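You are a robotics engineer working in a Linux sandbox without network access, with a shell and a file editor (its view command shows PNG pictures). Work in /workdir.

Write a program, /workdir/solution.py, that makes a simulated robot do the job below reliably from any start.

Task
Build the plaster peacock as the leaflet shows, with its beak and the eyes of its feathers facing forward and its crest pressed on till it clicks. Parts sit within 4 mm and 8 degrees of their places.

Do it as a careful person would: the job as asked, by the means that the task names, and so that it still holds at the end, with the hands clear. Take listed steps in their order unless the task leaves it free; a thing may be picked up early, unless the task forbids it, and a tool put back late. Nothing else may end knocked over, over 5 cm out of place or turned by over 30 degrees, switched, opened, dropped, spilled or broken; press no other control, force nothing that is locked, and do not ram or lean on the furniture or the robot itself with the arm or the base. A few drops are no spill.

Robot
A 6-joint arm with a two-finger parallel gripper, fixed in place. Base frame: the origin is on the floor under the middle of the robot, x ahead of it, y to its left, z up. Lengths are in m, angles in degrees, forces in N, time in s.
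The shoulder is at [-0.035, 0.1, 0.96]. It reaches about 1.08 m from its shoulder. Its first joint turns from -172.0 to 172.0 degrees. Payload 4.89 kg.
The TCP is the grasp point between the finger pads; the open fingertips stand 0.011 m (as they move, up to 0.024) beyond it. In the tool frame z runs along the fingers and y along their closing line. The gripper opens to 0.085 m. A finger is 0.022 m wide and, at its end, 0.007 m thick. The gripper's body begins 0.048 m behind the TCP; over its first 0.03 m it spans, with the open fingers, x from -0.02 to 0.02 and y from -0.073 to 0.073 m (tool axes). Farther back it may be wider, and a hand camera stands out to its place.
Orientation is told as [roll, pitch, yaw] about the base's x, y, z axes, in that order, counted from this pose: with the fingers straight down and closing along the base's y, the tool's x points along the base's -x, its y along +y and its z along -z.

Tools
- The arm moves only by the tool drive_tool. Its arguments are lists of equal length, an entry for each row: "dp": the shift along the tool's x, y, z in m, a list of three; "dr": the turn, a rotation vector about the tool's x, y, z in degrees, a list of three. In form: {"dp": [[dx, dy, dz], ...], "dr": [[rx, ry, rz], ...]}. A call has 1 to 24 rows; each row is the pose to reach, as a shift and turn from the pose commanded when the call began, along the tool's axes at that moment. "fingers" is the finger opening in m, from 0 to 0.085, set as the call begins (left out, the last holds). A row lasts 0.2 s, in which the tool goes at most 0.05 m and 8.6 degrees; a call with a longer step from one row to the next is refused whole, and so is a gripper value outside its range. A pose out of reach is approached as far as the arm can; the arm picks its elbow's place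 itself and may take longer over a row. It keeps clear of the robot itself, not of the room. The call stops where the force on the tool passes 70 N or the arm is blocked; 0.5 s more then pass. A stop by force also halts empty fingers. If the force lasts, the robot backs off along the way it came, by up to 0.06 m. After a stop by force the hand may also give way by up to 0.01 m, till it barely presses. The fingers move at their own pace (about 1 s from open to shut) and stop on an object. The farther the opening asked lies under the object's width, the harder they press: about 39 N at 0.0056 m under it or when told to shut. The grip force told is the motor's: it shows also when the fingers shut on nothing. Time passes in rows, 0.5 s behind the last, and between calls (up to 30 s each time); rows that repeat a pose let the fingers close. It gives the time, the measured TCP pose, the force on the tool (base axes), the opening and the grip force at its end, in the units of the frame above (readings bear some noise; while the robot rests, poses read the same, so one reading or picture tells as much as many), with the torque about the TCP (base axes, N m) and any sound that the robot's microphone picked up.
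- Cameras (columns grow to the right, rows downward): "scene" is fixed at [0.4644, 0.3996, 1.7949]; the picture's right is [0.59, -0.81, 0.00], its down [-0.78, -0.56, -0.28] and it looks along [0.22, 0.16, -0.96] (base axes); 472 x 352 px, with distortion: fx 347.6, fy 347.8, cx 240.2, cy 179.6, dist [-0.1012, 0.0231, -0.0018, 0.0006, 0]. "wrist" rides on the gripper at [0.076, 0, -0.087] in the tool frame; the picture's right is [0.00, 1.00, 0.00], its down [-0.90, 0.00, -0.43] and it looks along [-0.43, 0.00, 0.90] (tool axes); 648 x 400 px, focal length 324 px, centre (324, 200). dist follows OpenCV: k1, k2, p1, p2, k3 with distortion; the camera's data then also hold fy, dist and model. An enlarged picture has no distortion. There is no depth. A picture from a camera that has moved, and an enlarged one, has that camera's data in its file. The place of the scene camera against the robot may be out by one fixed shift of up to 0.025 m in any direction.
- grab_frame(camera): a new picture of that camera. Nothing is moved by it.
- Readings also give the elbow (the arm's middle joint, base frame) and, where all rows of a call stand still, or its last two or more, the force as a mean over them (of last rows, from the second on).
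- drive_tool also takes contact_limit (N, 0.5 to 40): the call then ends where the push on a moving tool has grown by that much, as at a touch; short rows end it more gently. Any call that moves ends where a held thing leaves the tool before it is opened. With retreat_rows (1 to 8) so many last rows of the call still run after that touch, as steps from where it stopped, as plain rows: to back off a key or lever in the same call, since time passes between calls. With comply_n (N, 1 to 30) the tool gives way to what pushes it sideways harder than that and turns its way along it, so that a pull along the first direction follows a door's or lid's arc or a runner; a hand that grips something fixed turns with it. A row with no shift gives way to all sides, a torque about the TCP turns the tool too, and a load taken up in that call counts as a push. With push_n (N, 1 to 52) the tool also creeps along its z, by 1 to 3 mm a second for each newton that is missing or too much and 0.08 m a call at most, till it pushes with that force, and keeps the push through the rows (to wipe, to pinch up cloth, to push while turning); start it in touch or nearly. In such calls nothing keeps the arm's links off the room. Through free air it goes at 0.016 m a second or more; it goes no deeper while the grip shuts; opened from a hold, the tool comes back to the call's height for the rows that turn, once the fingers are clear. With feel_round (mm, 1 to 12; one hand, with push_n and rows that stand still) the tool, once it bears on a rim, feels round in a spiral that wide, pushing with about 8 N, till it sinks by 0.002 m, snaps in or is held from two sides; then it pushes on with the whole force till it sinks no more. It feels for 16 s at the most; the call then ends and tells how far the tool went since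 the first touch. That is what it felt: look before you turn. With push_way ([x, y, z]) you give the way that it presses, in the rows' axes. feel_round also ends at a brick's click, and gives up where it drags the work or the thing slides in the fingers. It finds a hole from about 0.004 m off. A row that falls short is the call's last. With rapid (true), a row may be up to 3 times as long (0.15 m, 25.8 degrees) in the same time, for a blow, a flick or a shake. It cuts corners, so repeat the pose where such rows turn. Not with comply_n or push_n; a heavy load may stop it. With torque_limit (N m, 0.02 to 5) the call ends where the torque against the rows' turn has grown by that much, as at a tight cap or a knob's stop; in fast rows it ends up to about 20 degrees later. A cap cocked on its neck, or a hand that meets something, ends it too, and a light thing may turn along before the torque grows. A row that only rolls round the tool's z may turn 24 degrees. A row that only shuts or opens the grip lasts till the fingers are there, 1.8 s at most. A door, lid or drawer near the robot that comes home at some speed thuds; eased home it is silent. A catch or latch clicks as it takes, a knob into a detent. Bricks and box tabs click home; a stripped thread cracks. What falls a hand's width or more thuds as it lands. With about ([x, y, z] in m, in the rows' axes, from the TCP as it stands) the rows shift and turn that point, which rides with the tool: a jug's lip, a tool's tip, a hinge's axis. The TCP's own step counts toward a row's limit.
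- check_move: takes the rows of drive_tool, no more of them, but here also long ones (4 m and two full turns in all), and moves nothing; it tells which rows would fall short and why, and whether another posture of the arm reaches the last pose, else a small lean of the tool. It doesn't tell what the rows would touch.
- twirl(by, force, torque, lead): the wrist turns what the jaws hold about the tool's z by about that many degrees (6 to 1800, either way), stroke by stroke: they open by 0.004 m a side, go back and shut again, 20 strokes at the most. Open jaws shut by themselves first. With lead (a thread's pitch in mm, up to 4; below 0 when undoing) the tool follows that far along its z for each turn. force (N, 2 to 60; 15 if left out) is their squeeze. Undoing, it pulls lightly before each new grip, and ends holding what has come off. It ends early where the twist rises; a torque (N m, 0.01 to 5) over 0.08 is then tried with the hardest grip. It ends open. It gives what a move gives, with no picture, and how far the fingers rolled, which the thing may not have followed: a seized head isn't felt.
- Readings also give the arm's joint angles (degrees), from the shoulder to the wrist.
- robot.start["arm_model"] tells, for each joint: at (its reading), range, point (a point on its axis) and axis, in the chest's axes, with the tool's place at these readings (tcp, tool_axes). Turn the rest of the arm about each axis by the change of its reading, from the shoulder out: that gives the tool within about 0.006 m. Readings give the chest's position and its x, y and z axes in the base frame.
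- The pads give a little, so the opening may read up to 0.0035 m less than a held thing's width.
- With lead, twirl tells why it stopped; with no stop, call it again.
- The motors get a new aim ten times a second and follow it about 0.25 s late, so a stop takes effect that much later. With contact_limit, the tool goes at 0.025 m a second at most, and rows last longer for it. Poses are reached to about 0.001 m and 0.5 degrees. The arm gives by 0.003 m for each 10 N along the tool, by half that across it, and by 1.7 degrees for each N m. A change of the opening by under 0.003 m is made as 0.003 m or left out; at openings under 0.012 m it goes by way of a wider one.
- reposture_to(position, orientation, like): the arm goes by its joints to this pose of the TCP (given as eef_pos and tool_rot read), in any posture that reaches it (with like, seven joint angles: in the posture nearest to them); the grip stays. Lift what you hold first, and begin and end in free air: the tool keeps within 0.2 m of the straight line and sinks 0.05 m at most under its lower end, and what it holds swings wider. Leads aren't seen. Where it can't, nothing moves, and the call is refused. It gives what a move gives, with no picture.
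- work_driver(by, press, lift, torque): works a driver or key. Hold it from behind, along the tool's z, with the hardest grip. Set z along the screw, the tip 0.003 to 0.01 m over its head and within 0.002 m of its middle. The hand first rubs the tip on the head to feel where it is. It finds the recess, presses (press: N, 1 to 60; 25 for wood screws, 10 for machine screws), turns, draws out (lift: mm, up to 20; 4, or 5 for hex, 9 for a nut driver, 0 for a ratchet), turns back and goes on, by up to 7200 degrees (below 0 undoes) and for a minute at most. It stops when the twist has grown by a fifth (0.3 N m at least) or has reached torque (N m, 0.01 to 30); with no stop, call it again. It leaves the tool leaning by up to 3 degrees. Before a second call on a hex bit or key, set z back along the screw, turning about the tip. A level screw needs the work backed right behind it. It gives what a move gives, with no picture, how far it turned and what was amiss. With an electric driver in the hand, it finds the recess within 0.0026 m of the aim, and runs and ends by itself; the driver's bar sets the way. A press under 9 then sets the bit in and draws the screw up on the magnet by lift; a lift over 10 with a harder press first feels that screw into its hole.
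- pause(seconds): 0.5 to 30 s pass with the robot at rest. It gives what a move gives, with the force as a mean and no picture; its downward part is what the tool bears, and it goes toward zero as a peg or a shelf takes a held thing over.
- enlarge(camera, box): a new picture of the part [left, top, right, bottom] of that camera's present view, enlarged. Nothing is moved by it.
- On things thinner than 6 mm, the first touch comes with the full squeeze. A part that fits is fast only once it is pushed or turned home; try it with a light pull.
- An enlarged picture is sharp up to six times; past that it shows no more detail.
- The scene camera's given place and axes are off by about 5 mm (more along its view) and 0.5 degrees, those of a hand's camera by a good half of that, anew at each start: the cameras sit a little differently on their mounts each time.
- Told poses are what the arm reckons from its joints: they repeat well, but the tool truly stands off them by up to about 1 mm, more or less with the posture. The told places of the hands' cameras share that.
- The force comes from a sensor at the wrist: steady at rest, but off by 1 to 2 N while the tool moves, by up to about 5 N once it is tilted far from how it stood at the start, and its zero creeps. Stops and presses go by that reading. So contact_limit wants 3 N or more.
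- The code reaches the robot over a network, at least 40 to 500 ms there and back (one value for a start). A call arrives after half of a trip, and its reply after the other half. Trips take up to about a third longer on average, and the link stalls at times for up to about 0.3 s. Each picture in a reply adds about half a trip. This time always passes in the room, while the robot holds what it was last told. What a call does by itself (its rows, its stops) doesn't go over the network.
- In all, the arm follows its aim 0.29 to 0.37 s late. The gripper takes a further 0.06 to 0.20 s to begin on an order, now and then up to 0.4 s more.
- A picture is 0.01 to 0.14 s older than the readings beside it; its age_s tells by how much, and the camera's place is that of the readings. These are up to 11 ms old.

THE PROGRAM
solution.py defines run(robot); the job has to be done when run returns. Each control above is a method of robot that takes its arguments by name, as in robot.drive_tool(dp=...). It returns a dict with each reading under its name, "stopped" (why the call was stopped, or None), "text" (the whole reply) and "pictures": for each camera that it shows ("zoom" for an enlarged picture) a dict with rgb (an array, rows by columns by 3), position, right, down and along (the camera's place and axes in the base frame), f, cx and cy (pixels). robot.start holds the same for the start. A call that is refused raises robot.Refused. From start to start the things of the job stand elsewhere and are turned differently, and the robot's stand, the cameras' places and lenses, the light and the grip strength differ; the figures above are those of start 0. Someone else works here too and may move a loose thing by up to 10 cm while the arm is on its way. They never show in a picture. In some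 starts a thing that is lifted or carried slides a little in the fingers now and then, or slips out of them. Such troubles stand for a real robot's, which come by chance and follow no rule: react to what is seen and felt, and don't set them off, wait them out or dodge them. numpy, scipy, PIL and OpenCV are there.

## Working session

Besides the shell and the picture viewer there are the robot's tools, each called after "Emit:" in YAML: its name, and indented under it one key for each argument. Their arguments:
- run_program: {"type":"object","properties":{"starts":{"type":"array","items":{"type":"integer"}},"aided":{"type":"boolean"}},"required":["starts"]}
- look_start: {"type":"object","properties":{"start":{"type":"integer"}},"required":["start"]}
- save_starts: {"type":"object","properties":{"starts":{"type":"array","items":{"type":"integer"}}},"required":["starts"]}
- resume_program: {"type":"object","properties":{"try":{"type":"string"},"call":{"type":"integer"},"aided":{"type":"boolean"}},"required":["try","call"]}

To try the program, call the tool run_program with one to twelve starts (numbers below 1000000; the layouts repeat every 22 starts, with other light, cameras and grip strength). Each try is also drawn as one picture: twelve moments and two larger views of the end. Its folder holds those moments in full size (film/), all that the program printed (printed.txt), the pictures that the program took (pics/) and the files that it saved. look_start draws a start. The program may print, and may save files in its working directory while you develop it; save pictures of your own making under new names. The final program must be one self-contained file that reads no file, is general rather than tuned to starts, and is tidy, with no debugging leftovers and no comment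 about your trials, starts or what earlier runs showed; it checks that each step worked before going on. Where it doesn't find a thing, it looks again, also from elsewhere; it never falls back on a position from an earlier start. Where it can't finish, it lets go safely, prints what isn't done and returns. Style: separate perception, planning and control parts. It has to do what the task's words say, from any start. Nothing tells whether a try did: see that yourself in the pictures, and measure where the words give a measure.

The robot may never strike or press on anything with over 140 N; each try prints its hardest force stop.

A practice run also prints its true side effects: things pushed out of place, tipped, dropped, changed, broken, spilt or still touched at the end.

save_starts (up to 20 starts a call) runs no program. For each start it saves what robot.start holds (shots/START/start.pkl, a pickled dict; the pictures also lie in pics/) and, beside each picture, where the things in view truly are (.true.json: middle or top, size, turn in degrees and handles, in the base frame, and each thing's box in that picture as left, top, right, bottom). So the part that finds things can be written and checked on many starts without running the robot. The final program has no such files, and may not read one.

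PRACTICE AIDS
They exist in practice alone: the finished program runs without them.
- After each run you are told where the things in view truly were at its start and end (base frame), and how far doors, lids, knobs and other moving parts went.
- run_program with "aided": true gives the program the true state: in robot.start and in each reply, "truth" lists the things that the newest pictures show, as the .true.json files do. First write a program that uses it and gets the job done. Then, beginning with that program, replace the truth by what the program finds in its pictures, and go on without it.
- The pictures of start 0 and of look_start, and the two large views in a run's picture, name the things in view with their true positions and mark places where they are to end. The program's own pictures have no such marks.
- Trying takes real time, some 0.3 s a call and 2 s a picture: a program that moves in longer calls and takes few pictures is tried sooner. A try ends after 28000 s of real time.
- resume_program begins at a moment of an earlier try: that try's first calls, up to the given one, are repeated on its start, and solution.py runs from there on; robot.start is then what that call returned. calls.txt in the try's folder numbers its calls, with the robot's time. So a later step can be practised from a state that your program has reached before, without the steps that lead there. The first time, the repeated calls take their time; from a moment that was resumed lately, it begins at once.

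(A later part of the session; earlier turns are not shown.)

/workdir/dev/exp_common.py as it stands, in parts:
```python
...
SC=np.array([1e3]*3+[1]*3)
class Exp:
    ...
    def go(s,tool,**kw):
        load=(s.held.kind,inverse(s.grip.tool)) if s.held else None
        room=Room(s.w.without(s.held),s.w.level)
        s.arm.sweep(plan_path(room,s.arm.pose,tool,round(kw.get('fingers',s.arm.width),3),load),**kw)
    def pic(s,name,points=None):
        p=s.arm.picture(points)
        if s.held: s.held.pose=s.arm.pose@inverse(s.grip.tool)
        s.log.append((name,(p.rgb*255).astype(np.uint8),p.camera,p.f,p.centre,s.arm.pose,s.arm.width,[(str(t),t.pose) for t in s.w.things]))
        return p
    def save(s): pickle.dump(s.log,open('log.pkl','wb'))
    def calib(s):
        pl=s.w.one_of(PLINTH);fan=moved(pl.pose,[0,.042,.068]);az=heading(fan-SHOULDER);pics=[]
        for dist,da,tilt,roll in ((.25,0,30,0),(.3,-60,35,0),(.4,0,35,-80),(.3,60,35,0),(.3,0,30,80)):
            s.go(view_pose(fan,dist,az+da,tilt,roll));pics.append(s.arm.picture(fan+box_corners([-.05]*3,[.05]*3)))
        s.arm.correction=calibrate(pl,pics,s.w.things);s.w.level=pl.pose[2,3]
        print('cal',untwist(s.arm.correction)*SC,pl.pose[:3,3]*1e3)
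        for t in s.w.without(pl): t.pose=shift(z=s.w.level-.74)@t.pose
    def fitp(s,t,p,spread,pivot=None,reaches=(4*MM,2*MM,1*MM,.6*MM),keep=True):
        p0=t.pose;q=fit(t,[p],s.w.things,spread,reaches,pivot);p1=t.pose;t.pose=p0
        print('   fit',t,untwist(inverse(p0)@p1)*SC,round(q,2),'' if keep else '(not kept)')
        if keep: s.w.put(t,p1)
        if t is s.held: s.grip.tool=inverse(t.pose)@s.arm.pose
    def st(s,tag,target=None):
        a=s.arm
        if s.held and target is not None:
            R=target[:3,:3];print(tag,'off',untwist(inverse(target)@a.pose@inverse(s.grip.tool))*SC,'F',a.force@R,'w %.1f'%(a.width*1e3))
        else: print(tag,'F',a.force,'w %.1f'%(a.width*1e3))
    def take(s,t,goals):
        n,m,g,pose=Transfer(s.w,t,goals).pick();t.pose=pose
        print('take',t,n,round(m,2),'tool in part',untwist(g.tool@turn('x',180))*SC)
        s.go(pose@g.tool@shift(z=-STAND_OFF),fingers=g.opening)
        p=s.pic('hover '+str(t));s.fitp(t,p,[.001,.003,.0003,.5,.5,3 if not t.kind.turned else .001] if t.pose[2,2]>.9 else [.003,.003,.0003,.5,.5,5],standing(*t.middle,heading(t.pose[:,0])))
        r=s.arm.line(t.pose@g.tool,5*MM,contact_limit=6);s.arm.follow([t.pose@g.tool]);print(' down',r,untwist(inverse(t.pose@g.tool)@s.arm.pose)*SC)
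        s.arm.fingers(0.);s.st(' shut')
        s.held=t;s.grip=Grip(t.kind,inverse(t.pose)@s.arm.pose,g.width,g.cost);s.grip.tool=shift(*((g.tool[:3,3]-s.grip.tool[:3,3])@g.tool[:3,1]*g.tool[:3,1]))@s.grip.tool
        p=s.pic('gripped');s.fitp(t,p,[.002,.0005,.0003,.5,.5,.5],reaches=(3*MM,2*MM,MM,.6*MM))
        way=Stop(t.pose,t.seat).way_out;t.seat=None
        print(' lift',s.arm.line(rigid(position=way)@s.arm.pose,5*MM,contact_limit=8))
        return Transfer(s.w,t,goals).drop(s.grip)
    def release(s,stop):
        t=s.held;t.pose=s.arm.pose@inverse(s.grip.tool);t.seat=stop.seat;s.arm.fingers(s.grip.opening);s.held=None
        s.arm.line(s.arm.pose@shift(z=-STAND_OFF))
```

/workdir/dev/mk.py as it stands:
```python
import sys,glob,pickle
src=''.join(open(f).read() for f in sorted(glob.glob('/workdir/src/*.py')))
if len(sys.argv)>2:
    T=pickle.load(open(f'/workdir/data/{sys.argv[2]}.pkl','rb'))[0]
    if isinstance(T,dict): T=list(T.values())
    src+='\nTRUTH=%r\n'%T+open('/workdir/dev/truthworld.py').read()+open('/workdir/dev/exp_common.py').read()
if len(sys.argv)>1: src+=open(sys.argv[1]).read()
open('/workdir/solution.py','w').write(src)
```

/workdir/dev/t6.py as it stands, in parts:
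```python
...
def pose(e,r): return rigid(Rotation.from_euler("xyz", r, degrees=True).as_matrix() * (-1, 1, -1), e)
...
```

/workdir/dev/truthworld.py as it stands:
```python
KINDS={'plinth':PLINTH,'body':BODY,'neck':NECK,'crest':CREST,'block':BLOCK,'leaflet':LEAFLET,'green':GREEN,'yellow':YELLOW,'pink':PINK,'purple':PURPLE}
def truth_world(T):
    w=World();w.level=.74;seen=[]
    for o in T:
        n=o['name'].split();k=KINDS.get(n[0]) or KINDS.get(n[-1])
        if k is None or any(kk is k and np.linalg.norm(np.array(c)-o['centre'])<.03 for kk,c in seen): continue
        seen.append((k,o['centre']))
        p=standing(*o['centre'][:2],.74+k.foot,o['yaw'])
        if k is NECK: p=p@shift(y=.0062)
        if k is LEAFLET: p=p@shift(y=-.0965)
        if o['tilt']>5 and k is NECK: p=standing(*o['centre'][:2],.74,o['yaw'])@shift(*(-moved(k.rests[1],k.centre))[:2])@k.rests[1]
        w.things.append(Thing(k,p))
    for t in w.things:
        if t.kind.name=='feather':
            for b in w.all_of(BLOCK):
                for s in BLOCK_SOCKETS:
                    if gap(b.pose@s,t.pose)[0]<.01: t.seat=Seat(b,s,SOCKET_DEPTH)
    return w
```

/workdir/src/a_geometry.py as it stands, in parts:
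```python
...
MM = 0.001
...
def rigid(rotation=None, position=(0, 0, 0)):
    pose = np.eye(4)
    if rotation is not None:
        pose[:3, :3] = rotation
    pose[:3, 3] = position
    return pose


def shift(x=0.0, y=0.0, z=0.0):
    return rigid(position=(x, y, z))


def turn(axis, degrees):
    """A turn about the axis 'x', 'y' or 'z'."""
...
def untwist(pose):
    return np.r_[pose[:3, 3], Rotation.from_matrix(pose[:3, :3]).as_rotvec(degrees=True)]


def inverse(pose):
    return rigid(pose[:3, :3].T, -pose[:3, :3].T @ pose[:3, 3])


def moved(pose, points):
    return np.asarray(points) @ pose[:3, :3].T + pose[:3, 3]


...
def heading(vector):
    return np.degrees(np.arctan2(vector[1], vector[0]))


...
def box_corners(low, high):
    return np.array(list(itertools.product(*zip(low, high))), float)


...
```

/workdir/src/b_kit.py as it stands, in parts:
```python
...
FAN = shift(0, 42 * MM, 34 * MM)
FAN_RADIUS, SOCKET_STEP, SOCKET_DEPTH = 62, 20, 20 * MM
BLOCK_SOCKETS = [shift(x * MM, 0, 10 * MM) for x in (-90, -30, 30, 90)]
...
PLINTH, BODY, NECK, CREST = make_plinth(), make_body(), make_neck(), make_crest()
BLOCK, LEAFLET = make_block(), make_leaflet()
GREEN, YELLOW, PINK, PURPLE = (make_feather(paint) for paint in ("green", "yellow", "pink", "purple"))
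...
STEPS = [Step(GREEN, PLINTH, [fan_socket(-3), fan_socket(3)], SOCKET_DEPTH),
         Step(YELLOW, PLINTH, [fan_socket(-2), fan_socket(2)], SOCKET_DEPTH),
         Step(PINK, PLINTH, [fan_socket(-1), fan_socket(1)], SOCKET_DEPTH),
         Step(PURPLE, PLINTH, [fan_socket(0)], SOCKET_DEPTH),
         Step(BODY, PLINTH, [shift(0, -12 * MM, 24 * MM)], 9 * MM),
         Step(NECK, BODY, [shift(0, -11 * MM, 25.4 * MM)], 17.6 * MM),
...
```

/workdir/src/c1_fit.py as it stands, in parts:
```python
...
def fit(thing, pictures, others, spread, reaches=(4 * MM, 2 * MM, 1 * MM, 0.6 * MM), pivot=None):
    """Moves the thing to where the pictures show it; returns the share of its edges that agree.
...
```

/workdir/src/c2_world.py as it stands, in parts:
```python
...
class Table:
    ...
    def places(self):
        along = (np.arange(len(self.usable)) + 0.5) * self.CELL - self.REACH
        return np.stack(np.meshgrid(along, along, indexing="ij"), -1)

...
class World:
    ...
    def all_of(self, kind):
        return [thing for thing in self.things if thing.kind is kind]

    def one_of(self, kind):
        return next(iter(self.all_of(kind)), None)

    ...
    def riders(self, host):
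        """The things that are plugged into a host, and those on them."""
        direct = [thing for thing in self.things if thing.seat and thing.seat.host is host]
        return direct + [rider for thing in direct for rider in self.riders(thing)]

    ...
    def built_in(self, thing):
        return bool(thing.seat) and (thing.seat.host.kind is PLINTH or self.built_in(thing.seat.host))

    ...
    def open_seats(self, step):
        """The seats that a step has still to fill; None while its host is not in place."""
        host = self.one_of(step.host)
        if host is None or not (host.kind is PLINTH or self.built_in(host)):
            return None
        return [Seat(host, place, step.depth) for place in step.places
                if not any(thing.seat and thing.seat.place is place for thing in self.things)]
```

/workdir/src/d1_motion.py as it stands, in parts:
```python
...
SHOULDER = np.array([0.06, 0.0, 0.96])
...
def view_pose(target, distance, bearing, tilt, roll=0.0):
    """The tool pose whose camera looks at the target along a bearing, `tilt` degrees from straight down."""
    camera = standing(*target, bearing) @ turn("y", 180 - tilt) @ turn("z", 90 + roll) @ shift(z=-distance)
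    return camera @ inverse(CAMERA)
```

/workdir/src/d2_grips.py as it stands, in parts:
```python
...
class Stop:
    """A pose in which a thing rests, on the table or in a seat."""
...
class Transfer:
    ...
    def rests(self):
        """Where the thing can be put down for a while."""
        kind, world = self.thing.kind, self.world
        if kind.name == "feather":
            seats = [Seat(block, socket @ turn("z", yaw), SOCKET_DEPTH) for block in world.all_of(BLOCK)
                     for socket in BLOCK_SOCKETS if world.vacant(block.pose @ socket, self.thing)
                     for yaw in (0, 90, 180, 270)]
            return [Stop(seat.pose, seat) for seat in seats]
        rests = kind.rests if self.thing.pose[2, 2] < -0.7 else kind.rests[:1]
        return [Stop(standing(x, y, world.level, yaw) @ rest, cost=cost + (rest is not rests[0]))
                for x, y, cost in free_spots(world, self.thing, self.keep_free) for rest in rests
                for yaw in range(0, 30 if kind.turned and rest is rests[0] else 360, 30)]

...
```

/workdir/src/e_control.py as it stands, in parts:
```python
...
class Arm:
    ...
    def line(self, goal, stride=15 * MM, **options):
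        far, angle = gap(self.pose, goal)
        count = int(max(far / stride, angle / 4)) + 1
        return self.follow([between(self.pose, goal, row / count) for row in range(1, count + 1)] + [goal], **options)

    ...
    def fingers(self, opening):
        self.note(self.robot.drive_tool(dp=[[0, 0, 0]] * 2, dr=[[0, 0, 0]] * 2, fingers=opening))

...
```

View /workdir/m0.png

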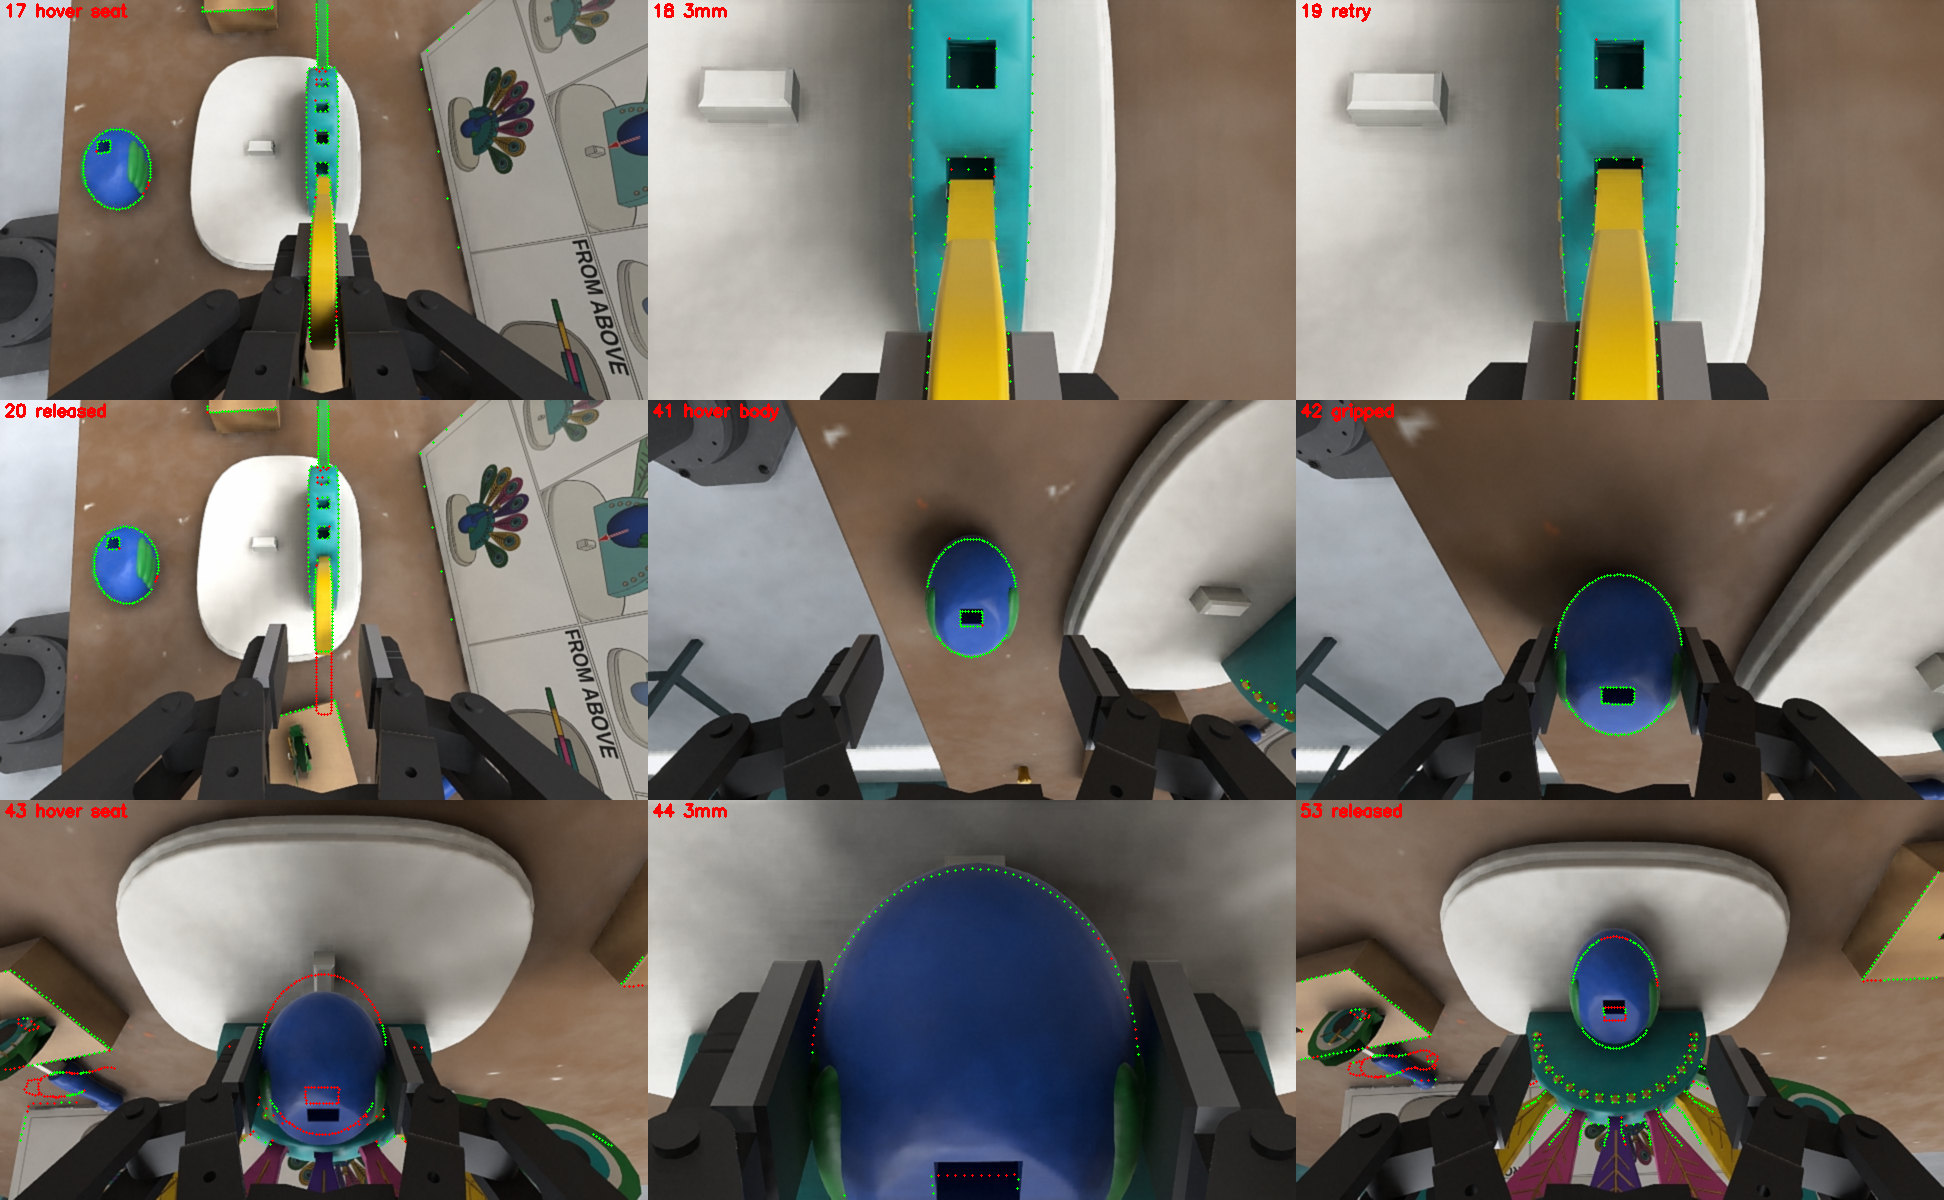

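```bash
cd /workdir; python - <<'E'
s=open('dev/exp_common.py').read()
s=s.replace("        s.arm.fingers(0.);s.st(' shut')\n","""        for u in unders:
            if u is None: s.arm.fingers(g.opening);continue
            s.arm.fingers(max(g.width-u*MM,0));s.st(' shut %.1f asked %.1f'%(u,g.width*1e3-u)+str([l for l in s.arm.text.split('\\n') if l.startswith('finger') or 'ound' in l]))
""").replace("def take(s,t,goals):","def take(s,t,goals,unders=(1.5,)):")
s+='''    def inhand(s,p):
        t=s.held;p0=t.pose;piv=rigid(s.arm.pose[:3,:3],moved(p0,np.array(t.kind.pinches[0].middle)*MM));res=[]
        for ang in (0,-8,8,-16,16):
            t.pose=piv@turn('y',ang)@inverse(piv)@p0;q=fit(t,[p],s.w.things,[.002,.0005,.002,1,5,1],pivot=piv);res.append((q,t.pose))
            print('      inhand',ang,round(q,2),untwist(inverse(piv)@t.pose@inverse(p0)@piv)*SC)
        t.pose=max(res,key=lambda r:r[0])[1];s.grip.tool=inverse(t.pose)@s.arm.pose
'''
open('dev/exp_common.py','w').write(s)
E
cat > dev/exp4.py <<'E'
def run(robot):
    e=Exp(robot);a=e.arm;w=e.w
    P=w.table.places();r=np.linalg.norm(P-SHOULDER[:2],axis=-1);az=np.degrees(np.arctan2(P[...,1],P[...,0]-.06))
    pl=w.one_of(PLINTH);lf=w.one_of(LEAFLET)
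    w.table.usable=(r>.56)&(r<.95)&(abs(az-heading(pl.pose[:3,3]-SHOULDER))<25)
    try:
        e.calib()
        for step in STEPS[4:]:
            while w.open_seats(step):
                t=[t for t in w.all_of(step.kind) if not w.built_in(t)][0]
                goals=[Stop(s.pose,s) for s in w.open_seats(step)]
                stop=e.take(t,goals,(0,None,1,None,2,None,3,None,4,None,2.5))
                e.inhand(e.pic('lifted'))
                if not stop.seat:
                    print('rest',untwist(stop.pose)*SC)
                    e.go(rigid(position=stop.way_out)@stop.pose@e.grip.tool)
                    e.inhand(e.pic('rest'))
                    a.line(shift(z=.005)@stop.pose@e.grip.tool,5*MM)
                    print(a.line(shift(z=-.004)@stop.pose@e.grip.tool,MM,contact_limit=3));e.st(' down',stop.pose)
                    e.release(stop);p=e.pic('rested');e.fitp(t,p,[.003,.003,.0003,.5,.5,5]);continue
                seat=stop.seat;spin=inverse(seat.pose)@stop.pose
                home=lambda: seat.pose@spin
                aim=lambda h,x=0,y=0: home()@shift(x*MM,y*MM,seat.depth+h*MM)@e.grip.tool
                e.go(aim(25))
                p=e.pic('hover seat')
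                host=seat.host
                if host is pl: e.fitp(pl,p,[.002,.002,.0003,.05,.05,.5],reaches=(2*MM,MM,.6*MM),keep=False)
                else: e.fitp(host,p,[.001,.001,.0005,1,1,2],reaches=(2*MM,MM,.6*MM))
                e.inhand(p)
                a.line(aim(6),5*MM);a.line(aim(3),1.5*MM);e.st(' at3',home())
                p=e.pic('3mm',moved(home(),box_corners((-.025,-.025,0),(.025,.025,seat.depth+.03))))
                r=a.line(aim(-seat.depth/MM-8),1.2*MM,contact_limit=5);e.st(' pushed %s'%bool(r),home())
                for dx,dy in ((0,0),(1.2,0),(-1.2,0),(0,1.2),(0,-1.2),(2.4,0),(-2.4,0)):
                    z=untwist(inverse(home())@a.pose@inverse(e.grip.tool))[2]
                    if z<seat.depth*.7: break
                    a.line(aim(3,dx,dy),1.5*MM);e.pic('retry',moved(home(),box_corners((-.025,-.025,0),(.025,.025,seat.depth+.03))))
                    r=a.line(aim(-seat.depth/MM-8,dx,dy),1.2*MM,contact_limit=5);e.st(' again %s %s %s'%(dx,dy,bool(r)),home())
                for lim in (8,12,16,20,25) if t.kind is CREST else (10,):
                    r=a.line(a.pose@inverse(e.grip.tool)@shift(z=-.014)@e.grip.tool,.7*MM,contact_limit=lim);e.st(' pushed %s %s'%(lim,bool(r)),home());print([l[:60] for l in a.text.split('\n') if not l.startswith(('clock','eef','tool','joint','elbow','chest','ft_','force','gripper'))])
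                    p=e.pic('pushed');e.fitp(t,p,[.002,.002,.002,3,3,3],keep=False)
                    if 'click' in a.text: break
                t.pose=a.pose@inverse(e.grip.tool)
                e.release(stop);t.pose=home()
                p=e.pic('released');e.fitp(t,p,[.001,.001,.004,3,3,3],keep=False)
        for b in (0,70):
            e.go(view_pose(moved(pl.pose,[0,0,.09]),.25,heading(pl.pose[:3,1])+b,55));p=e.pic('end',moved(pl.pose,box_corners((-.05,-.05,.02),(.05,.05,.16))))
            for t in w.riders(pl): e.fitp(t,p,[.001,.001,.004,3,3,3],keep=False)
        t=min(w.all_of(YELLOW),key=lambda t:t.pose[1,3])
        e.take(t,[Stop(t.pose,t.seat)],(0,None,.5,None,1,None,1.5,None,2,None,3,None)+(1.5,None)*8+(3,None)*8+(1.5,))
        e.inhand(e.pic('lifted'))
    finally: e.save()
E
python dev/mk.py dev/exp4.py 2
```

```text
(no output)
```

Emit:
run_program:
  starts: [2]

```text
start 2: the program ran to its end; ended at 365 s after 175 calls; force stops 0; side effects: pk feather1 is still touched; picture: runs/013_start2/film.png
truly, at the start (base frame, m): peacock plinth middle [0.545, 0.68, 0.788], turned -55.0 degrees; peacock body middle [0.291, 0.667, 0.761], turned -163.0 degrees; peacock neck middle [0.629, 0.406, 0.784], turned -179.0 degrees; green tail feather middle [0.361, 0.855, 0.81], turned -66.0 degrees; yellow tail feather middle [0.75, 0.45, 0.81], turned -71.0 degrees; pink tail feather middle [0.312, 0.964, 0.81], turned -66.0 degrees; purple tail feather middle [0.77, 0.393, 0.81], turned -71.0 degrees; pink tail feather middle [0.731, 0.506, 0.81], turned -71.0 degrees; yellow tail feather middle [0.386, 0.8, 0.81], turned -66.0 degrees; green tail feather middle [0.337, 0.909, 0.81], turned -66.0 degrees; peacock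 crest middle [0.449, 0.543, 0.749], turned -47.0 degrees
truly, at the end (base frame, m): peacock plinth middle [0.545, 0.68, 0.788], turned -55.0 degrees; peacock body middle [0.536, 0.672, 0.784], turned -55.0 degrees; peacock neck middle [0.614, 0.445, 0.749], turned -161.0 degrees; green tail feather middle [0.361, 0.855, 0.81], turned -66.0 degrees; yellow tail feather middle [0.75, 0.449, 0.81], turned -70.0 degrees; pink tail feather middle [0.312, 0.964, 0.81], turned -66.0 degrees; purple tail feather middle [0.77, 0.393, 0.81], turned -71.0 degrees; pink tail feather middle [0.731, 0.506, 0.81], turned -71.0 degrees; yellow tail feather middle [0.386, 0.8, 0.81], turned -66.0 degrees; green tail feather middle [0.337, 0.909, 0.81], turned -66.0 degrees; peacock crest middle [0.528, 0.67, 0.814], turned 6.0 degrees; drying block middle [0.741, 0.478, 0.755], turned -71.0 degrees
 0. 0. 0. 0. 0.] 0.0 (not kept)
   fit body [ 0.86  0.22 -1.18  0.62 -0.37  0.43] 0.97 (not kept)
   fit neck [ 0.  0.  0. -0. -0. -0.] 0.0 (not kept)
   fit crest [ 0.15 -0.33  1.38  0.41  0.2   0.03] 0.03 (not kept)
   fit body [ 0.43 -0.58 -1.05 -0.45  0.38 -0.11] 0.94 (not kept)
   fit neck [ 0.  0.  0. -0. -0. -0.] 0.0 (not kept)
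   fit crest [0. 0. 0. 0. 0. 0.] 0.0 (not kept)
take yellow feather 0 5.8 tool in part [   0.     -0.33   94.     -0.      0.   -180.  ]
   fit yellow feather [ 0.34  0.67 -0.2   0.38  0.16  1.06] 0.83 
 down None [-0.56  0.29 -0.18 -0.42  0.25 -0.04]
 shut 0.0 asked 8.7['finger_force: 0.3'] F [0.15 0.95 1.24] w 8.0
 shut 0.5 asked 8.2['finger_force: 0.2'] F [0.13 0.94 1.26] w 8.0
 shut 1.0 asked 7.7['finger_force: 0.0'] F [0.07 1.04 1.27] w 8.0
 shut 1.5 asked 7.2['finger_force: 4.2'] F [0.04 1.   1.28] w 8.0
 shut 2.0 asked 6.7['finger_force: 22.4'] F [-0.03  0.94  1.35] w 8.0
 shut 3.0 asked 5.7['finger_force: 23.3'] F [-0.02  1.01  1.36] w 8.0
 shut 1.5 asked 7.2['finger_force: 0.0'] F [0.11 1.03 1.37] w 8.0
 shut 1.5 asked 7.2['finger_force: 0.1'] F [0.12 1.08 1.39] w 8.0
 shut 1.5 asked 7.2['finger_force: 4.3'] F [0.07 1.11 1.43] w 8.0
 shut 1.5 asked 7.2['finger_force: 1.4'] F [0.02 1.07 1.4 ] w 8.0
 shut 1.5 asked 7.2['finger_force: 0.6'] F [0.05 1.1  1.45] w 8.0
 shut 1.5 asked 7.2['finger_force: 0.0'] F [0.05 1.02 1.48] w 8.0
 shut 1.5 asked 7.2['finger_force: 0.0'] F [0.04 1.   1.5 ] w 8.0
 shut 1.5 asked 7.2['finger_force: 4.8'] F [0.04 1.05 1.55] w 8.0
 shut 3.0 asked 5.7['finger_force: 22.9'] F [0.   0.97 1.56] w 8.0
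 shut 3.0 asked 5.7['finger_force: 23.7'] F [-0.08  0.96  1.59] w 8.0
 shut 3.0 asked 5.7['finger_force: 23.3'] F [-0.02  0.98  1.62] w 8.0
 shut 3.0 asked 5.7['finger_force: 23.2'] F [0.01 0.99 1.63] w 8.0
 shut 3.0 asked 5.7['finger_force: 22.5'] F [0.02 0.94 1.61] w 8.0
 shut 3.0 asked 5.7['finger_force: 23.2'] F [0.08 0.93 1.67] w 8.0
 shut 3.0 asked 5.7['finger_force: 22.4'] F [0.08 0.95 1.71] w 8.0
 shut 3.0 asked 5.7['finger_force: 23.3'] F [0.01 1.01 1.76] w 8.0
 shut 1.5 asked 7.2['finger_force: 0.1'] F [0.07 1.01 1.76] w 8.0
   fit yellow feather [-0.42  0.06  0.28  0.67 -0.5   0.04] 0.71 
 lift None
      inhand 0 0.43 [-5.61 -0.61 -0.18  0.26  9.11  0.4 ]
      inhand -8 0.41 [-4.47 -0.65  0.12  0.18  8.33  0.37]
      inhand 8 0.45 [-6.03 -0.56 -0.09  0.31  9.41  0.45]
      inhand -16 0.38 [-3.07 -0.57 -0.9   0.3   5.36 -0.07]
      inhand 16 0.44 [-5.04 -0.5   0.68  0.37  8.61  0.26]
```

```bash
cd /workdir; cat runs/013_start2/printed.txt | cut -c1-230
```

```text
cal [-0.16 -0.99 -4.96  0.12  0.11 -0.03] [546.06 679.8  741.12]
take body 0 5.76 tool in part [ 0.  0. 32. -0. -0. 90.]
   fit body [-1.24 -0.06  0.94 -0.09  0.02  0.13] 0.98 
 down None [ 0.63 -0.46 -0.94  0.18 -0.21  0.23]
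 shut 0.0 asked 50.7['finger_force: 0.2'] F [-0.63  0.1   0.46] w 51.2
 shut 1.0 asked 49.7['finger_force: 0.4'] F [-0.61 -0.03  0.55] w 50.5
 shut 2.0 asked 48.7['finger_force: 3.5'] F [-0.63  0.03  0.52] w 49.5
 shut 3.0 asked 47.7['finger_force: 17.2'] F [-0.8  -0.22  1.84] w 49.5
 shut 4.0 asked 46.7['finger_force: 17.2'] F [-0.83 -0.25  1.1 ] w 49.5
 shut 2.5 asked 48.2['finger_force: 16.9'] F [-0.74 -0.19  1.18] w 49.5
   fit body [-0.84  0.15  0.44 -0.09  0.29 -0.  ] 0.96 
 lift None
      inhand 0 0.96 [-0.14 -0.06  0.07  0.39  0.08  0.16]
      inhand -8 0.96 [-0.15 -0.05  0.08  0.39  0.06  0.16]
      inhand 8 0.96 [-0.12 -0.05  0.04  0.38  0.12  0.17]
      inhand -16 0.96 [-0.15 -0.05  0.08  0.39  0.02  0.17]
      inhand 16 0.96 [-0.12 -0.04  0.04  0.34  0.17  0.14]
   fit plinth [-0.76 -0.36  0.53  0.02 -0.03 -0.03] 0.85 (not kept)
      inhand 0 0.83 [-0.31  0.19  0.28 -0.64 -0.15 -0.65]
      inhand -8 0.83 [-0.32  0.18  0.29 -0.63 -0.23 -0.66]
      inhand 8 0.83 [-0.31  0.19  0.27 -0.64 -0.18 -0.68]
      inhand -16 0.83 [-0.32  0.19  0.29 -0.65 -0.22 -0.68]
      inhand 16 0.83 [-0.29  0.19  0.26 -0.65 -0.09 -0.66]
 at3 off [-0.24 -0.05 12.03 -0.05 -0.04  0.02] F [ 0.55 -0.26 -0.6 ] w 49.5
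 pushed True off [-0.09  0.03 -0.57  0.05 -0.04  0.02] F [-0.38  0.51  1.1 ] w 49.5
 pushed 10 True off [-0.09  0.03 -0.57  0.05 -0.04  0.02] F [-0.21  0.39  1.1 ] w 49.5
['finger_force: 16.7', 'stopped in row 10: the force on the tool changed by as much ']
   fit body [-0.13 -1.05 -0.69 -0.4   0.16 -0.2 ] 0.85 (not kept)
   fit body [-0.42 -0.69 -1.22 -0.    0.08  0.31] 0.94 (not kept)
take neck 0 5.8 tool in part [ 0. -1. 78. -0. -0. 90.]
   fit neck [-1.22 -0.64 -0.03  0.26 -0.13  0.07] 0.98 
 down None [-0.07 -0.34  0.38  0.23 -0.36 -0.13]
 shut 0.0 asked 17.4['finger_force: 1.0'] F [-0.63 -0.46  1.14] w 17.3
 shut 1.0 asked 16.4['finger_force: 0.1'] F [-0.66 -0.45  1.16] w 16.5
 shut 2.0 asked 15.4['finger_force: 0.0'] F [-0.63 -0.49  1.18] w 15.2
 shut 3.0 asked 14.4['finger_force: 0.0'] F [-0.64 -0.48  1.17] w 14.5
 shut 4.0 asked 13.4['finger_force: 0.1'] F [-0.65 -0.43  1.17] w 13.2
 shut 2.5 asked 14.9['finger_force: 0.1'] F [-0.68 -0.38  1.12] w 15.2
   fit neck [-0.14 -0.01  0.    0.01 -0.01  0.  ] 0.01 
 lift None
      inhand 0 0.03 [-0.8   0.31 -0.68 -1.23 -4.3   0.06]
      inhand -8 0.03 [ 1.19  0.    0.63  0.17 -5.78 -0.09]
      inhand 8 0.03 [-1.26 -0.34 -0.34  1.22  0.74 -0.06]
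      inhand -16 0.0 [  0.   0.   0.   0. -16.   0.]
      inhand 16 0.17 [-1.46  2.49 -6.24 -5.75  9.8   0.07]
   fit body [-0.01  0.54 -0.62  0.4  -0.14 -0.17] 0.9 
      inhand 0 0.14 [ 0.2   1.76 -1.88  1.89 -2.61  0.  ]
      inhand -8 0.14 [ 0.4   1.72 -2.11  1.88 -2.71 -0.05]
      inhand 8 0.09 [ 1.61  1.79 -1.38  1.87  7.82 -0.3 ]
      inhand -16 0.08 [ -0.46   1.64  -3.11   1.86 -12.76   0.02]
      inhand 16 0.1 [ 1.59  1.96 -0.84  1.2  11.39 -0.16]
 at3 off [ 0.44  0.7  20.11  0.05 -0.19 -0.  ] F [ 0.5  -0.33  1.3 ] w 15.2
 pushed False off [-0.   -0.22 -8.28  0.05 -0.19 -0.  ] F [-0.73  0.53  1.7 ] w 15.2
 pushed 10 False off [  0.52  -0.21 -21.88   0.05  -0.19  -0.  ] F [-0.53 -0.23  1.1 ] w 15.2
['finger_force: 0.0']
   fit neck [ 1.31  0.2  -0.26 -0.32  2.23  0.09] 0.02 (not kept)
   fit neck [-0.05  0.56 -9.66 -4.12  0.04 -0.23] 0.04 (not kept)
take crest 0 5.23 tool in part [ 0.15  0.   31.   -0.   -0.   90.  ]
   fit crest [0.23 0.37 0.01 0.02 0.07 0.  ] 0.94 
 down None [-0.36 -1.01  0.13 -0.07 -0.02 -0.1 ]
 shut 0.0 asked 17.6['finger_force: 2.8'] F [-0.29 -0.03  1.14] w 18.7
 shut 1.0 asked 16.6['finger_force: 30.5'] F [-0.2  -0.02  1.19] w 18.7
 shut 2.0 asked 15.6['finger_force: 17.7'] F [-0.17  0.03  1.21] w 18.0
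 shut 3.0 asked 14.6['finger_force: 17.0'] F [-0.23  0.05  1.17] w 18.0
 shut 4.0 asked 13.6['finger_force: 17.6'] F [-0.21  0.07  1.21] w 18.5
 shut 2.5 asked 15.1['finger_force: 16.1'] F [-0.25  0.07  1.29] w 18.5
   fit crest [-0.5  -0.4   0.15  0.09  0.05  0.06] 0.88 
 lift None
      inhand 0 0.96 [ 0.93 -0.21 -1.34 -0.46 -0.7   0.17]
      inhand -8 0.98 [ 0.96 -0.2  -1.38 -0.45 -0.76  0.22]
      inhand 8 0.96 [ 0.8  -0.2  -1.21 -0.43 -0.32  0.15]
      inhand -16 0.94 [ 0.99 -0.21 -1.38 -0.41 -1.09  0.26]
      inhand 16 0.96 [ 0.75 -0.2  -1.16 -0.4  -0.01  0.14]
   fit neck [-0.68  1.5  -0.13 -1.28 -0.55 -0.29] 0.02 
      inhand 0 0.72 [-0.51 -0.02  0.56 -0.25  0.3   0.19]
      inhand -8 0.72 [-0.45 -0.02  0.55 -0.25 -0.15  0.18]
      inhand 8 0.76 [-0.61  0.05  0.59 -0.19  0.86  0.2 ]
      inhand -16 0.76 [-0.21 -0.07  0.32 -0.21 -0.83  0.19]
      inhand 16 0.8 [-0.71  0.05  0.66 -0.11  1.04  0.2 ]
 at3 off [ 0.3  -0.36 10.22  0.08  0.08  0.18] F [0.28 0.52 0.91] w 18.0
 pushed False off [ 0.36  0.4  -7.77  0.08  0.09 -0.32] F [-0.09  0.65  0.81] w 18.5
 pushed 8 False off [  0.52   0.62 -21.47   0.08   0.09  -0.32] F [0.19 0.55 1.31] w 18.0
['finger_force: 16.3']
   fit crest [-0.04 -0.07 -0.04  0.25 -0.21  0.33] 0.55 (not kept)
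 pushed 12 False off [  0.23   0.15 -35.48   0.08   0.09  -0.32] F [-0.23  0.58  1.61] w 18.5
['finger_force: 16.0']
   fit crest [-0.65 -0.4  -0.23 -0.91  2.    0.81] 0.64 (not kept)
 pushed 16 False off [  0.53   0.43 -49.88   0.08   0.09  -0.32] F [-0.31  0.94  1.21] w 18.5
['finger_force: 16.5']
   fit crest [-1.   -1.24  0.69 -4.07  3.48 -1.26] 0.55 (not kept)
 pushed 20 False off [  0.34   0.56 -63.48   0.08   0.09  -0.32] F [0.31 0.29 1.21] w 18.5
['finger_force: 15.9']
   fit crest [ 0.84  0.06  0.31 -0.12 -3.03  0.25] 0.45 (not kept)
 pushed 25 False off [  0.07   0.79 -70.29   0.18  -0.21  -0.31] F [-2.78  1.37 13.09] w 18.5
['finger_force: 18.7']
   fit crest [0. 0. 0. 0. 0. 0.] 0.0 (not kept)
   fit crest [0. 0. 0. 0. 0. 0.] 0.0 (not kept)
   fit body [ 0.86  0.22 -1.18  0.62 -0.37  0.43] 0.97 (not kept)
   fit neck [ 0.  0.  0. -0. -0. -0.] 0.0 (not kept)
   fit crest [ 0.15 -0.33  1.38  0.41  0.2   0.03] 0.03 (not kept)
   fit body [ 0.43 -0.58 -1.05 -0.45  0.38 -0.11] 0.94 (not kept)
   fit neck [ 0.  0.  0. -0. -0. -0.] 0.0 (not kept)
   fit crest [0. 0. 0. 0. 0. 0.] 0.0 (not kept)
take yellow feather 0 5.8 tool in part [   0.     -0.33   94.     -0.      0.   -180.  ]
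   fit yellow feather [ 0.34  0.67 -0.2   0.38  0.16  1.06] 0.83 
 down None [-0.56  0.29 -0.18 -0.42  0.25 -0.04]
 shut 0.0 asked 8.7['finger_force: 0.3'] F [0.15 0.95 1.24] w 8.0
 shut 0.5 asked 8.2['finger_force: 0.2'] F [0.13 0.94 1.26] w 8.0
 shut 1.0 asked 7.7['finger_force: 0.0'] F [0.07 1.04 1.27] w 8.0
 shut 1.5 asked 7.2['finger_force: 4.2'] F [0.04 1.   1.28] w 8.0
 shut 2.0 asked 6.7['finger_force: 22.4'] F [-0.03  0.94  1.35] w 8.0
 shut 3.0 asked 5.7['finger_force: 23.3'] F [-0.02  1.01  1.36] w 8.0
 shut 1.5 asked 7.2['finger_force: 0.0'] F [0.11 1.03 1.37] w 8.0
 shut 1.5 asked 7.2['finger_force: 0.1'] F [0.12 1.08 1.39] w 8.0
 shut 1.5 asked 7.2['finger_force: 4.3'] F [0.07 1.11 1.43] w 8.0
 shut 1.5 asked 7.2['finger_force: 1.4'] F [0.02 1.07 1.4 ] w 8.0
 shut 1.5 asked 7.2['finger_force: 0.6'] F [0.05 1.1  1.45] w 8.0
 shut 1.5 asked 7.2['finger_force: 0.0'] F [0.05 1.02 1.48] w 8.0
 shut 1.5 asked 7.2['finger_force: 0.0'] F [0.04 1.   1.5 ] w 8.0
 shut 1.5 asked 7.2['finger_force: 4.8'] F [0.04 1.05 1.55] w 8.0
 shut 3.0 asked 5.7['finger_force: 22.9'] F [0.   0.97 1.56] w 8.0
 shut 3.0 asked 5.7['finger_force: 23.7'] F [-0.08  0.96  1.59] w 8.0
 shut 3.0 asked 5.7['finger_force: 23.3'] F [-0.02  0.98  1.62] w 8.0
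 shut 3.0 asked 5.7['finger_force: 23.2'] F [0.01 0.99 1.63] w 8.0
 shut 3.0 asked 5.7['finger_force: 22.5'] F [0.02 0.94 1.61] w 8.0
 shut 3.0 asked 5.7['finger_force: 23.2'] F [0.08 0.93 1.67] w 8.0
 shut 3.0 asked 5.7['finger_force: 22.4'] F [0.08 0.95 1.71] w 8.0
 shut 3.0 asked 5.7['finger_force: 23.3'] F [0.01 1.01 1.76] w 8.0
 shut 1.5 asked 7.2['finger_force: 0.1'] F [0.07 1.01 1.76] w 8.0
   fit yellow feather [-0.42  0.06  0.28  0.67 -0.5   0.04] 0.71 
 lift None
      inhand 0 0.43 [-5.61 -0.61 -0.18  0.26  9.11  0.4 ]
      inhand -8 0.41 [-4.47 -0.65  0.12  0.18  8.33  0.37]
      inhand 8 0.45 [-6.03 -0.56 -0.09  0.31  9.41  0.45]
      inhand -16 0.38 [-3.07 -0.57 -0.9   0.3   5.36 -0.07]
      inhand 16 0.44 [-5.04 -0.5   0.68  0.37  8.61  0.26]
```

```bash
cd /workdir; python - <<'E'
s=open('src/b_kit.py').read()
s=s.replace("FAN_RADIUS, SOCKET_STEP, SOCKET_DEPTH = 62, 20, 20 * MM","FAN_RADIUS, SOCKET_STEP = 62, 20\nSOCKET_DEPTH, BLOCK_DEPTH = 24 * MM, 20 * MM")
s=s.replace("shift(0, -12 * MM, 24 * MM)], 9 * MM)","shift(0, -12 * MM, 23 * MM)], 10 * MM)")
open('src/b_kit.py','w').write(s)
s=open('src/d2_grips.py').read()
s=s.replace('socket @ turn("z", yaw), SOCKET_DEPTH)','socket @ turn("z", yaw), BLOCK_DEPTH)')
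open('src/d2_grips.py','w').write(s)
s=open('dev/truthworld.py').read().replace('SOCKET_DEPTH','BLOCK_DEPTH');open('dev/truthworld.py','w').write(s)
s=open('dev/exp4.py').read()
s=s.replace("(0,None,1,None,2,None,3,None,4,None,2.5)","(3,)")
s=s[:s.index("        t=min(w.all_of(YELLOW)")]+"    finally: e.save()\n"
open('dev/exp4.py','w').write(s)
E
python dev/mk.py dev/exp4.py 2
```

```text
(no output)
```

Emit:
run_program:
  starts: [2]

```text
start 2: the program ran to its end; ended at 195 s after 88 calls; force stops 0; side effects: none; picture: runs/014_start2/film.png
truly, at the start (base frame, m): peacock plinth middle [0.545, 0.68, 0.788], turned -55.0 degrees; peacock body middle [0.291, 0.667, 0.761], turned -163.0 degrees; peacock neck middle [0.629, 0.406, 0.784], turned -179.0 degrees; green tail feather middle [0.361, 0.855, 0.81], turned -66.0 degrees; yellow tail feather middle [0.75, 0.45, 0.81], turned -71.0 degrees; pink tail feather middle [0.312, 0.964, 0.81], turned -66.0 degrees; purple tail feather middle [0.77, 0.393, 0.81], turned -71.0 degrees; pink tail feather middle [0.731, 0.506, 0.81], turned -71.0 degrees; yellow tail feather middle [0.386, 0.8, 0.81], turned -66.0 degrees; green tail feather middle [0.337, 0.909, 0.81], turned -66.0 degrees; peacock crest middle [0.449, 0.543, 0.749], turned -47.0 degrees
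truly, at the end (base frame, m): peacock plinth middle [0.545, 0.68, 0.788], turned -55.0 degrees; peacock body middle [0.536, 0.672, 0.784], turned -55.0 degrees; peacock neck middle [0.522, 0.663, 0.832], turned -55.0 degrees; green tail feather middle [0.361, 0.855, 0.81], turned -66.0 degrees; yellow tail feather middle [0.75, 0.45, 0.81], turned -71.0 degrees; pink tail feather middle [0.312, 0.964, 0.81], turned -66.0 degrees; purple tail feather middle [0.77, 0.393, 0.81], turned -71.0 degrees; pink tail feather middle [0.731, 0.506, 0.81], turned -71.0 degrees; yellow tail feather middle [0.386, 0.8, 0.81], turned -66.0 degrees; green tail feather middle [0.337, 0.909, 0.81], turned -66.0 degrees; peacock crest middle [0.371, 0.582, 0.749], turned -45.0 degrees; drying block middle [0.741, 0.478, 0.755], turned -71.0 degrees; leaflet middle [0.656, 0.923, 0.873], turned -36.0 degrees; drying block middle [0.349, 0.882, 0.755], turned -66.0 degrees
art [ 0.15  0.   31.   -0.   -0.   90.  ]
   fit crest [0. 0. 0. 0. 0. 0.] 0.0 
 down None [ 0.38  0.08  0.03 -0.2  -0.3  -0.3 ]
 shut 3.0 asked 14.6['finger_force: 0.1'] F [-0.38  0.13  0.81] w 15.2
   fit crest [0. 0. 0. 0. 0. 0.] 0.0 
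 lift None
      inhand 0 0.0 [-0.  0.  0. -0. -0.  0.]
      inhand -8 0.0 [-0. -0.  0. -0. -8.  0.]
      inhand 8 0.0 [-0.  0.  0.  0.  8.  0.]
      inhand -16 0.0 [ -0.   0.   0.  -0. -16.   0.]
      inhand 16 0.0 [-0.  0.  0.  0. 16.  0.]
   fit neck [ 0.17  0.52 -0.27  0.11  0.64  1.13] 0.84 
      inhand 0 0.0 [ 0. -0.  0. -0.  0.  0.]
      inhand -8 0.0 [ 0.  0.  0. -0. -8.  0.]
      inhand 8 0.0 [ 0. -0.  0.  0.  8.  0.]
      inhand -16 0.0 [ -0.  -0.   0.  -0. -16.  -0.]
      inhand 16 0.0 [ 0. -0.  0.  0. 16. -0.]
 at3 off [-0.04  0.15 10.43 -0.17 -0.07 -0.14] F [0.15 0.7  0.89] w 15.2
 pushed False off [ 0.42  0.58 -6.88  0.33 -0.26 -0.15] F [-0.18  0.65  3.59] w 15.2
 pushed 8 True off [ 0.47  0.86 -6.88  0.33 -0.16 -0.15] F [-0.08  0.07  2.6 ] w 15.2
['finger_force: 0.2', 'stopped in row 9: the force on the tool changed by as much a']
   fit crest [ 0.  0.  0. -0.  0. -0.] 0.0 (not kept)
 pushed 12 True off [ 0.54  1.05 -6.89  0.33 -0.16 -0.15] F [-0.42  0.3   2.6 ] w 15.2
['finger_force: 0.0', 'stopped in row 11: the force on the tool changed by as much ']
   fit crest [0. 0. 0. 0. 0. 0.] 0.0 (not kept)
 pushed 16 True off [ 0.6   0.92 -6.98  0.33 -0.16 -0.15] F [-0.72  0.64  3.8 ] w 15.2
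['finger_force: 0.1', 'stopped in row 16: the force on the tool changed by as much ']
   fit crest [ 0.  0.  0. -0. -0.  0.] 0.0 (not kept)
 pushed 20 True off [ 0.63  0.7  -7.08  0.33 -0.16 -0.15] F [-0.19  0.34  4.  ] w 15.2
['finger_force: 0.3', 'stopped in row 19: the force on the tool changed by as much ']
   fit crest [ 0.  0.  0. -0. -0. -0.] 0.0 (not kept)
 pushed 25 True off [ 0.46  0.78 -6.68  0.53 -0.26 -0.05] F [-0.45 -0.09  4.9 ] w 10.7
['finger_force: 2.1', 'stopped in row 22: the force on the tool changed by as much ']
   fit crest [ 0.  0.  0. -0.  0. -0.] 0.0 (not kept)
   fit crest [ 0.  0.  0. -0. -0. -0.] 0.0 (not kept)
   fit body [ 0.59  1.41  0.37  0.59 -1.08  1.18] 0.97 (not kept)
   fit neck [ 0.2  -0.3   3.57  2.08 -0.44 -0.01] 0.81 (not kept)
   fit crest [-0.31  0.82 -1.84 -2.16 -0.84 -0.  ] 0.04 (not kept)
   fit body [ 0.39  0.47  0.45 -1.22  1.13  1.25] 0.95 (not kept)
   fit neck [ 0.66  0.56  0.31 -0.66 -1.43 -0.92] 0.99 (not kept)
   fit crest [ 0.  0.  0. -0. -0. -0.] 0.0 (not kept)
```

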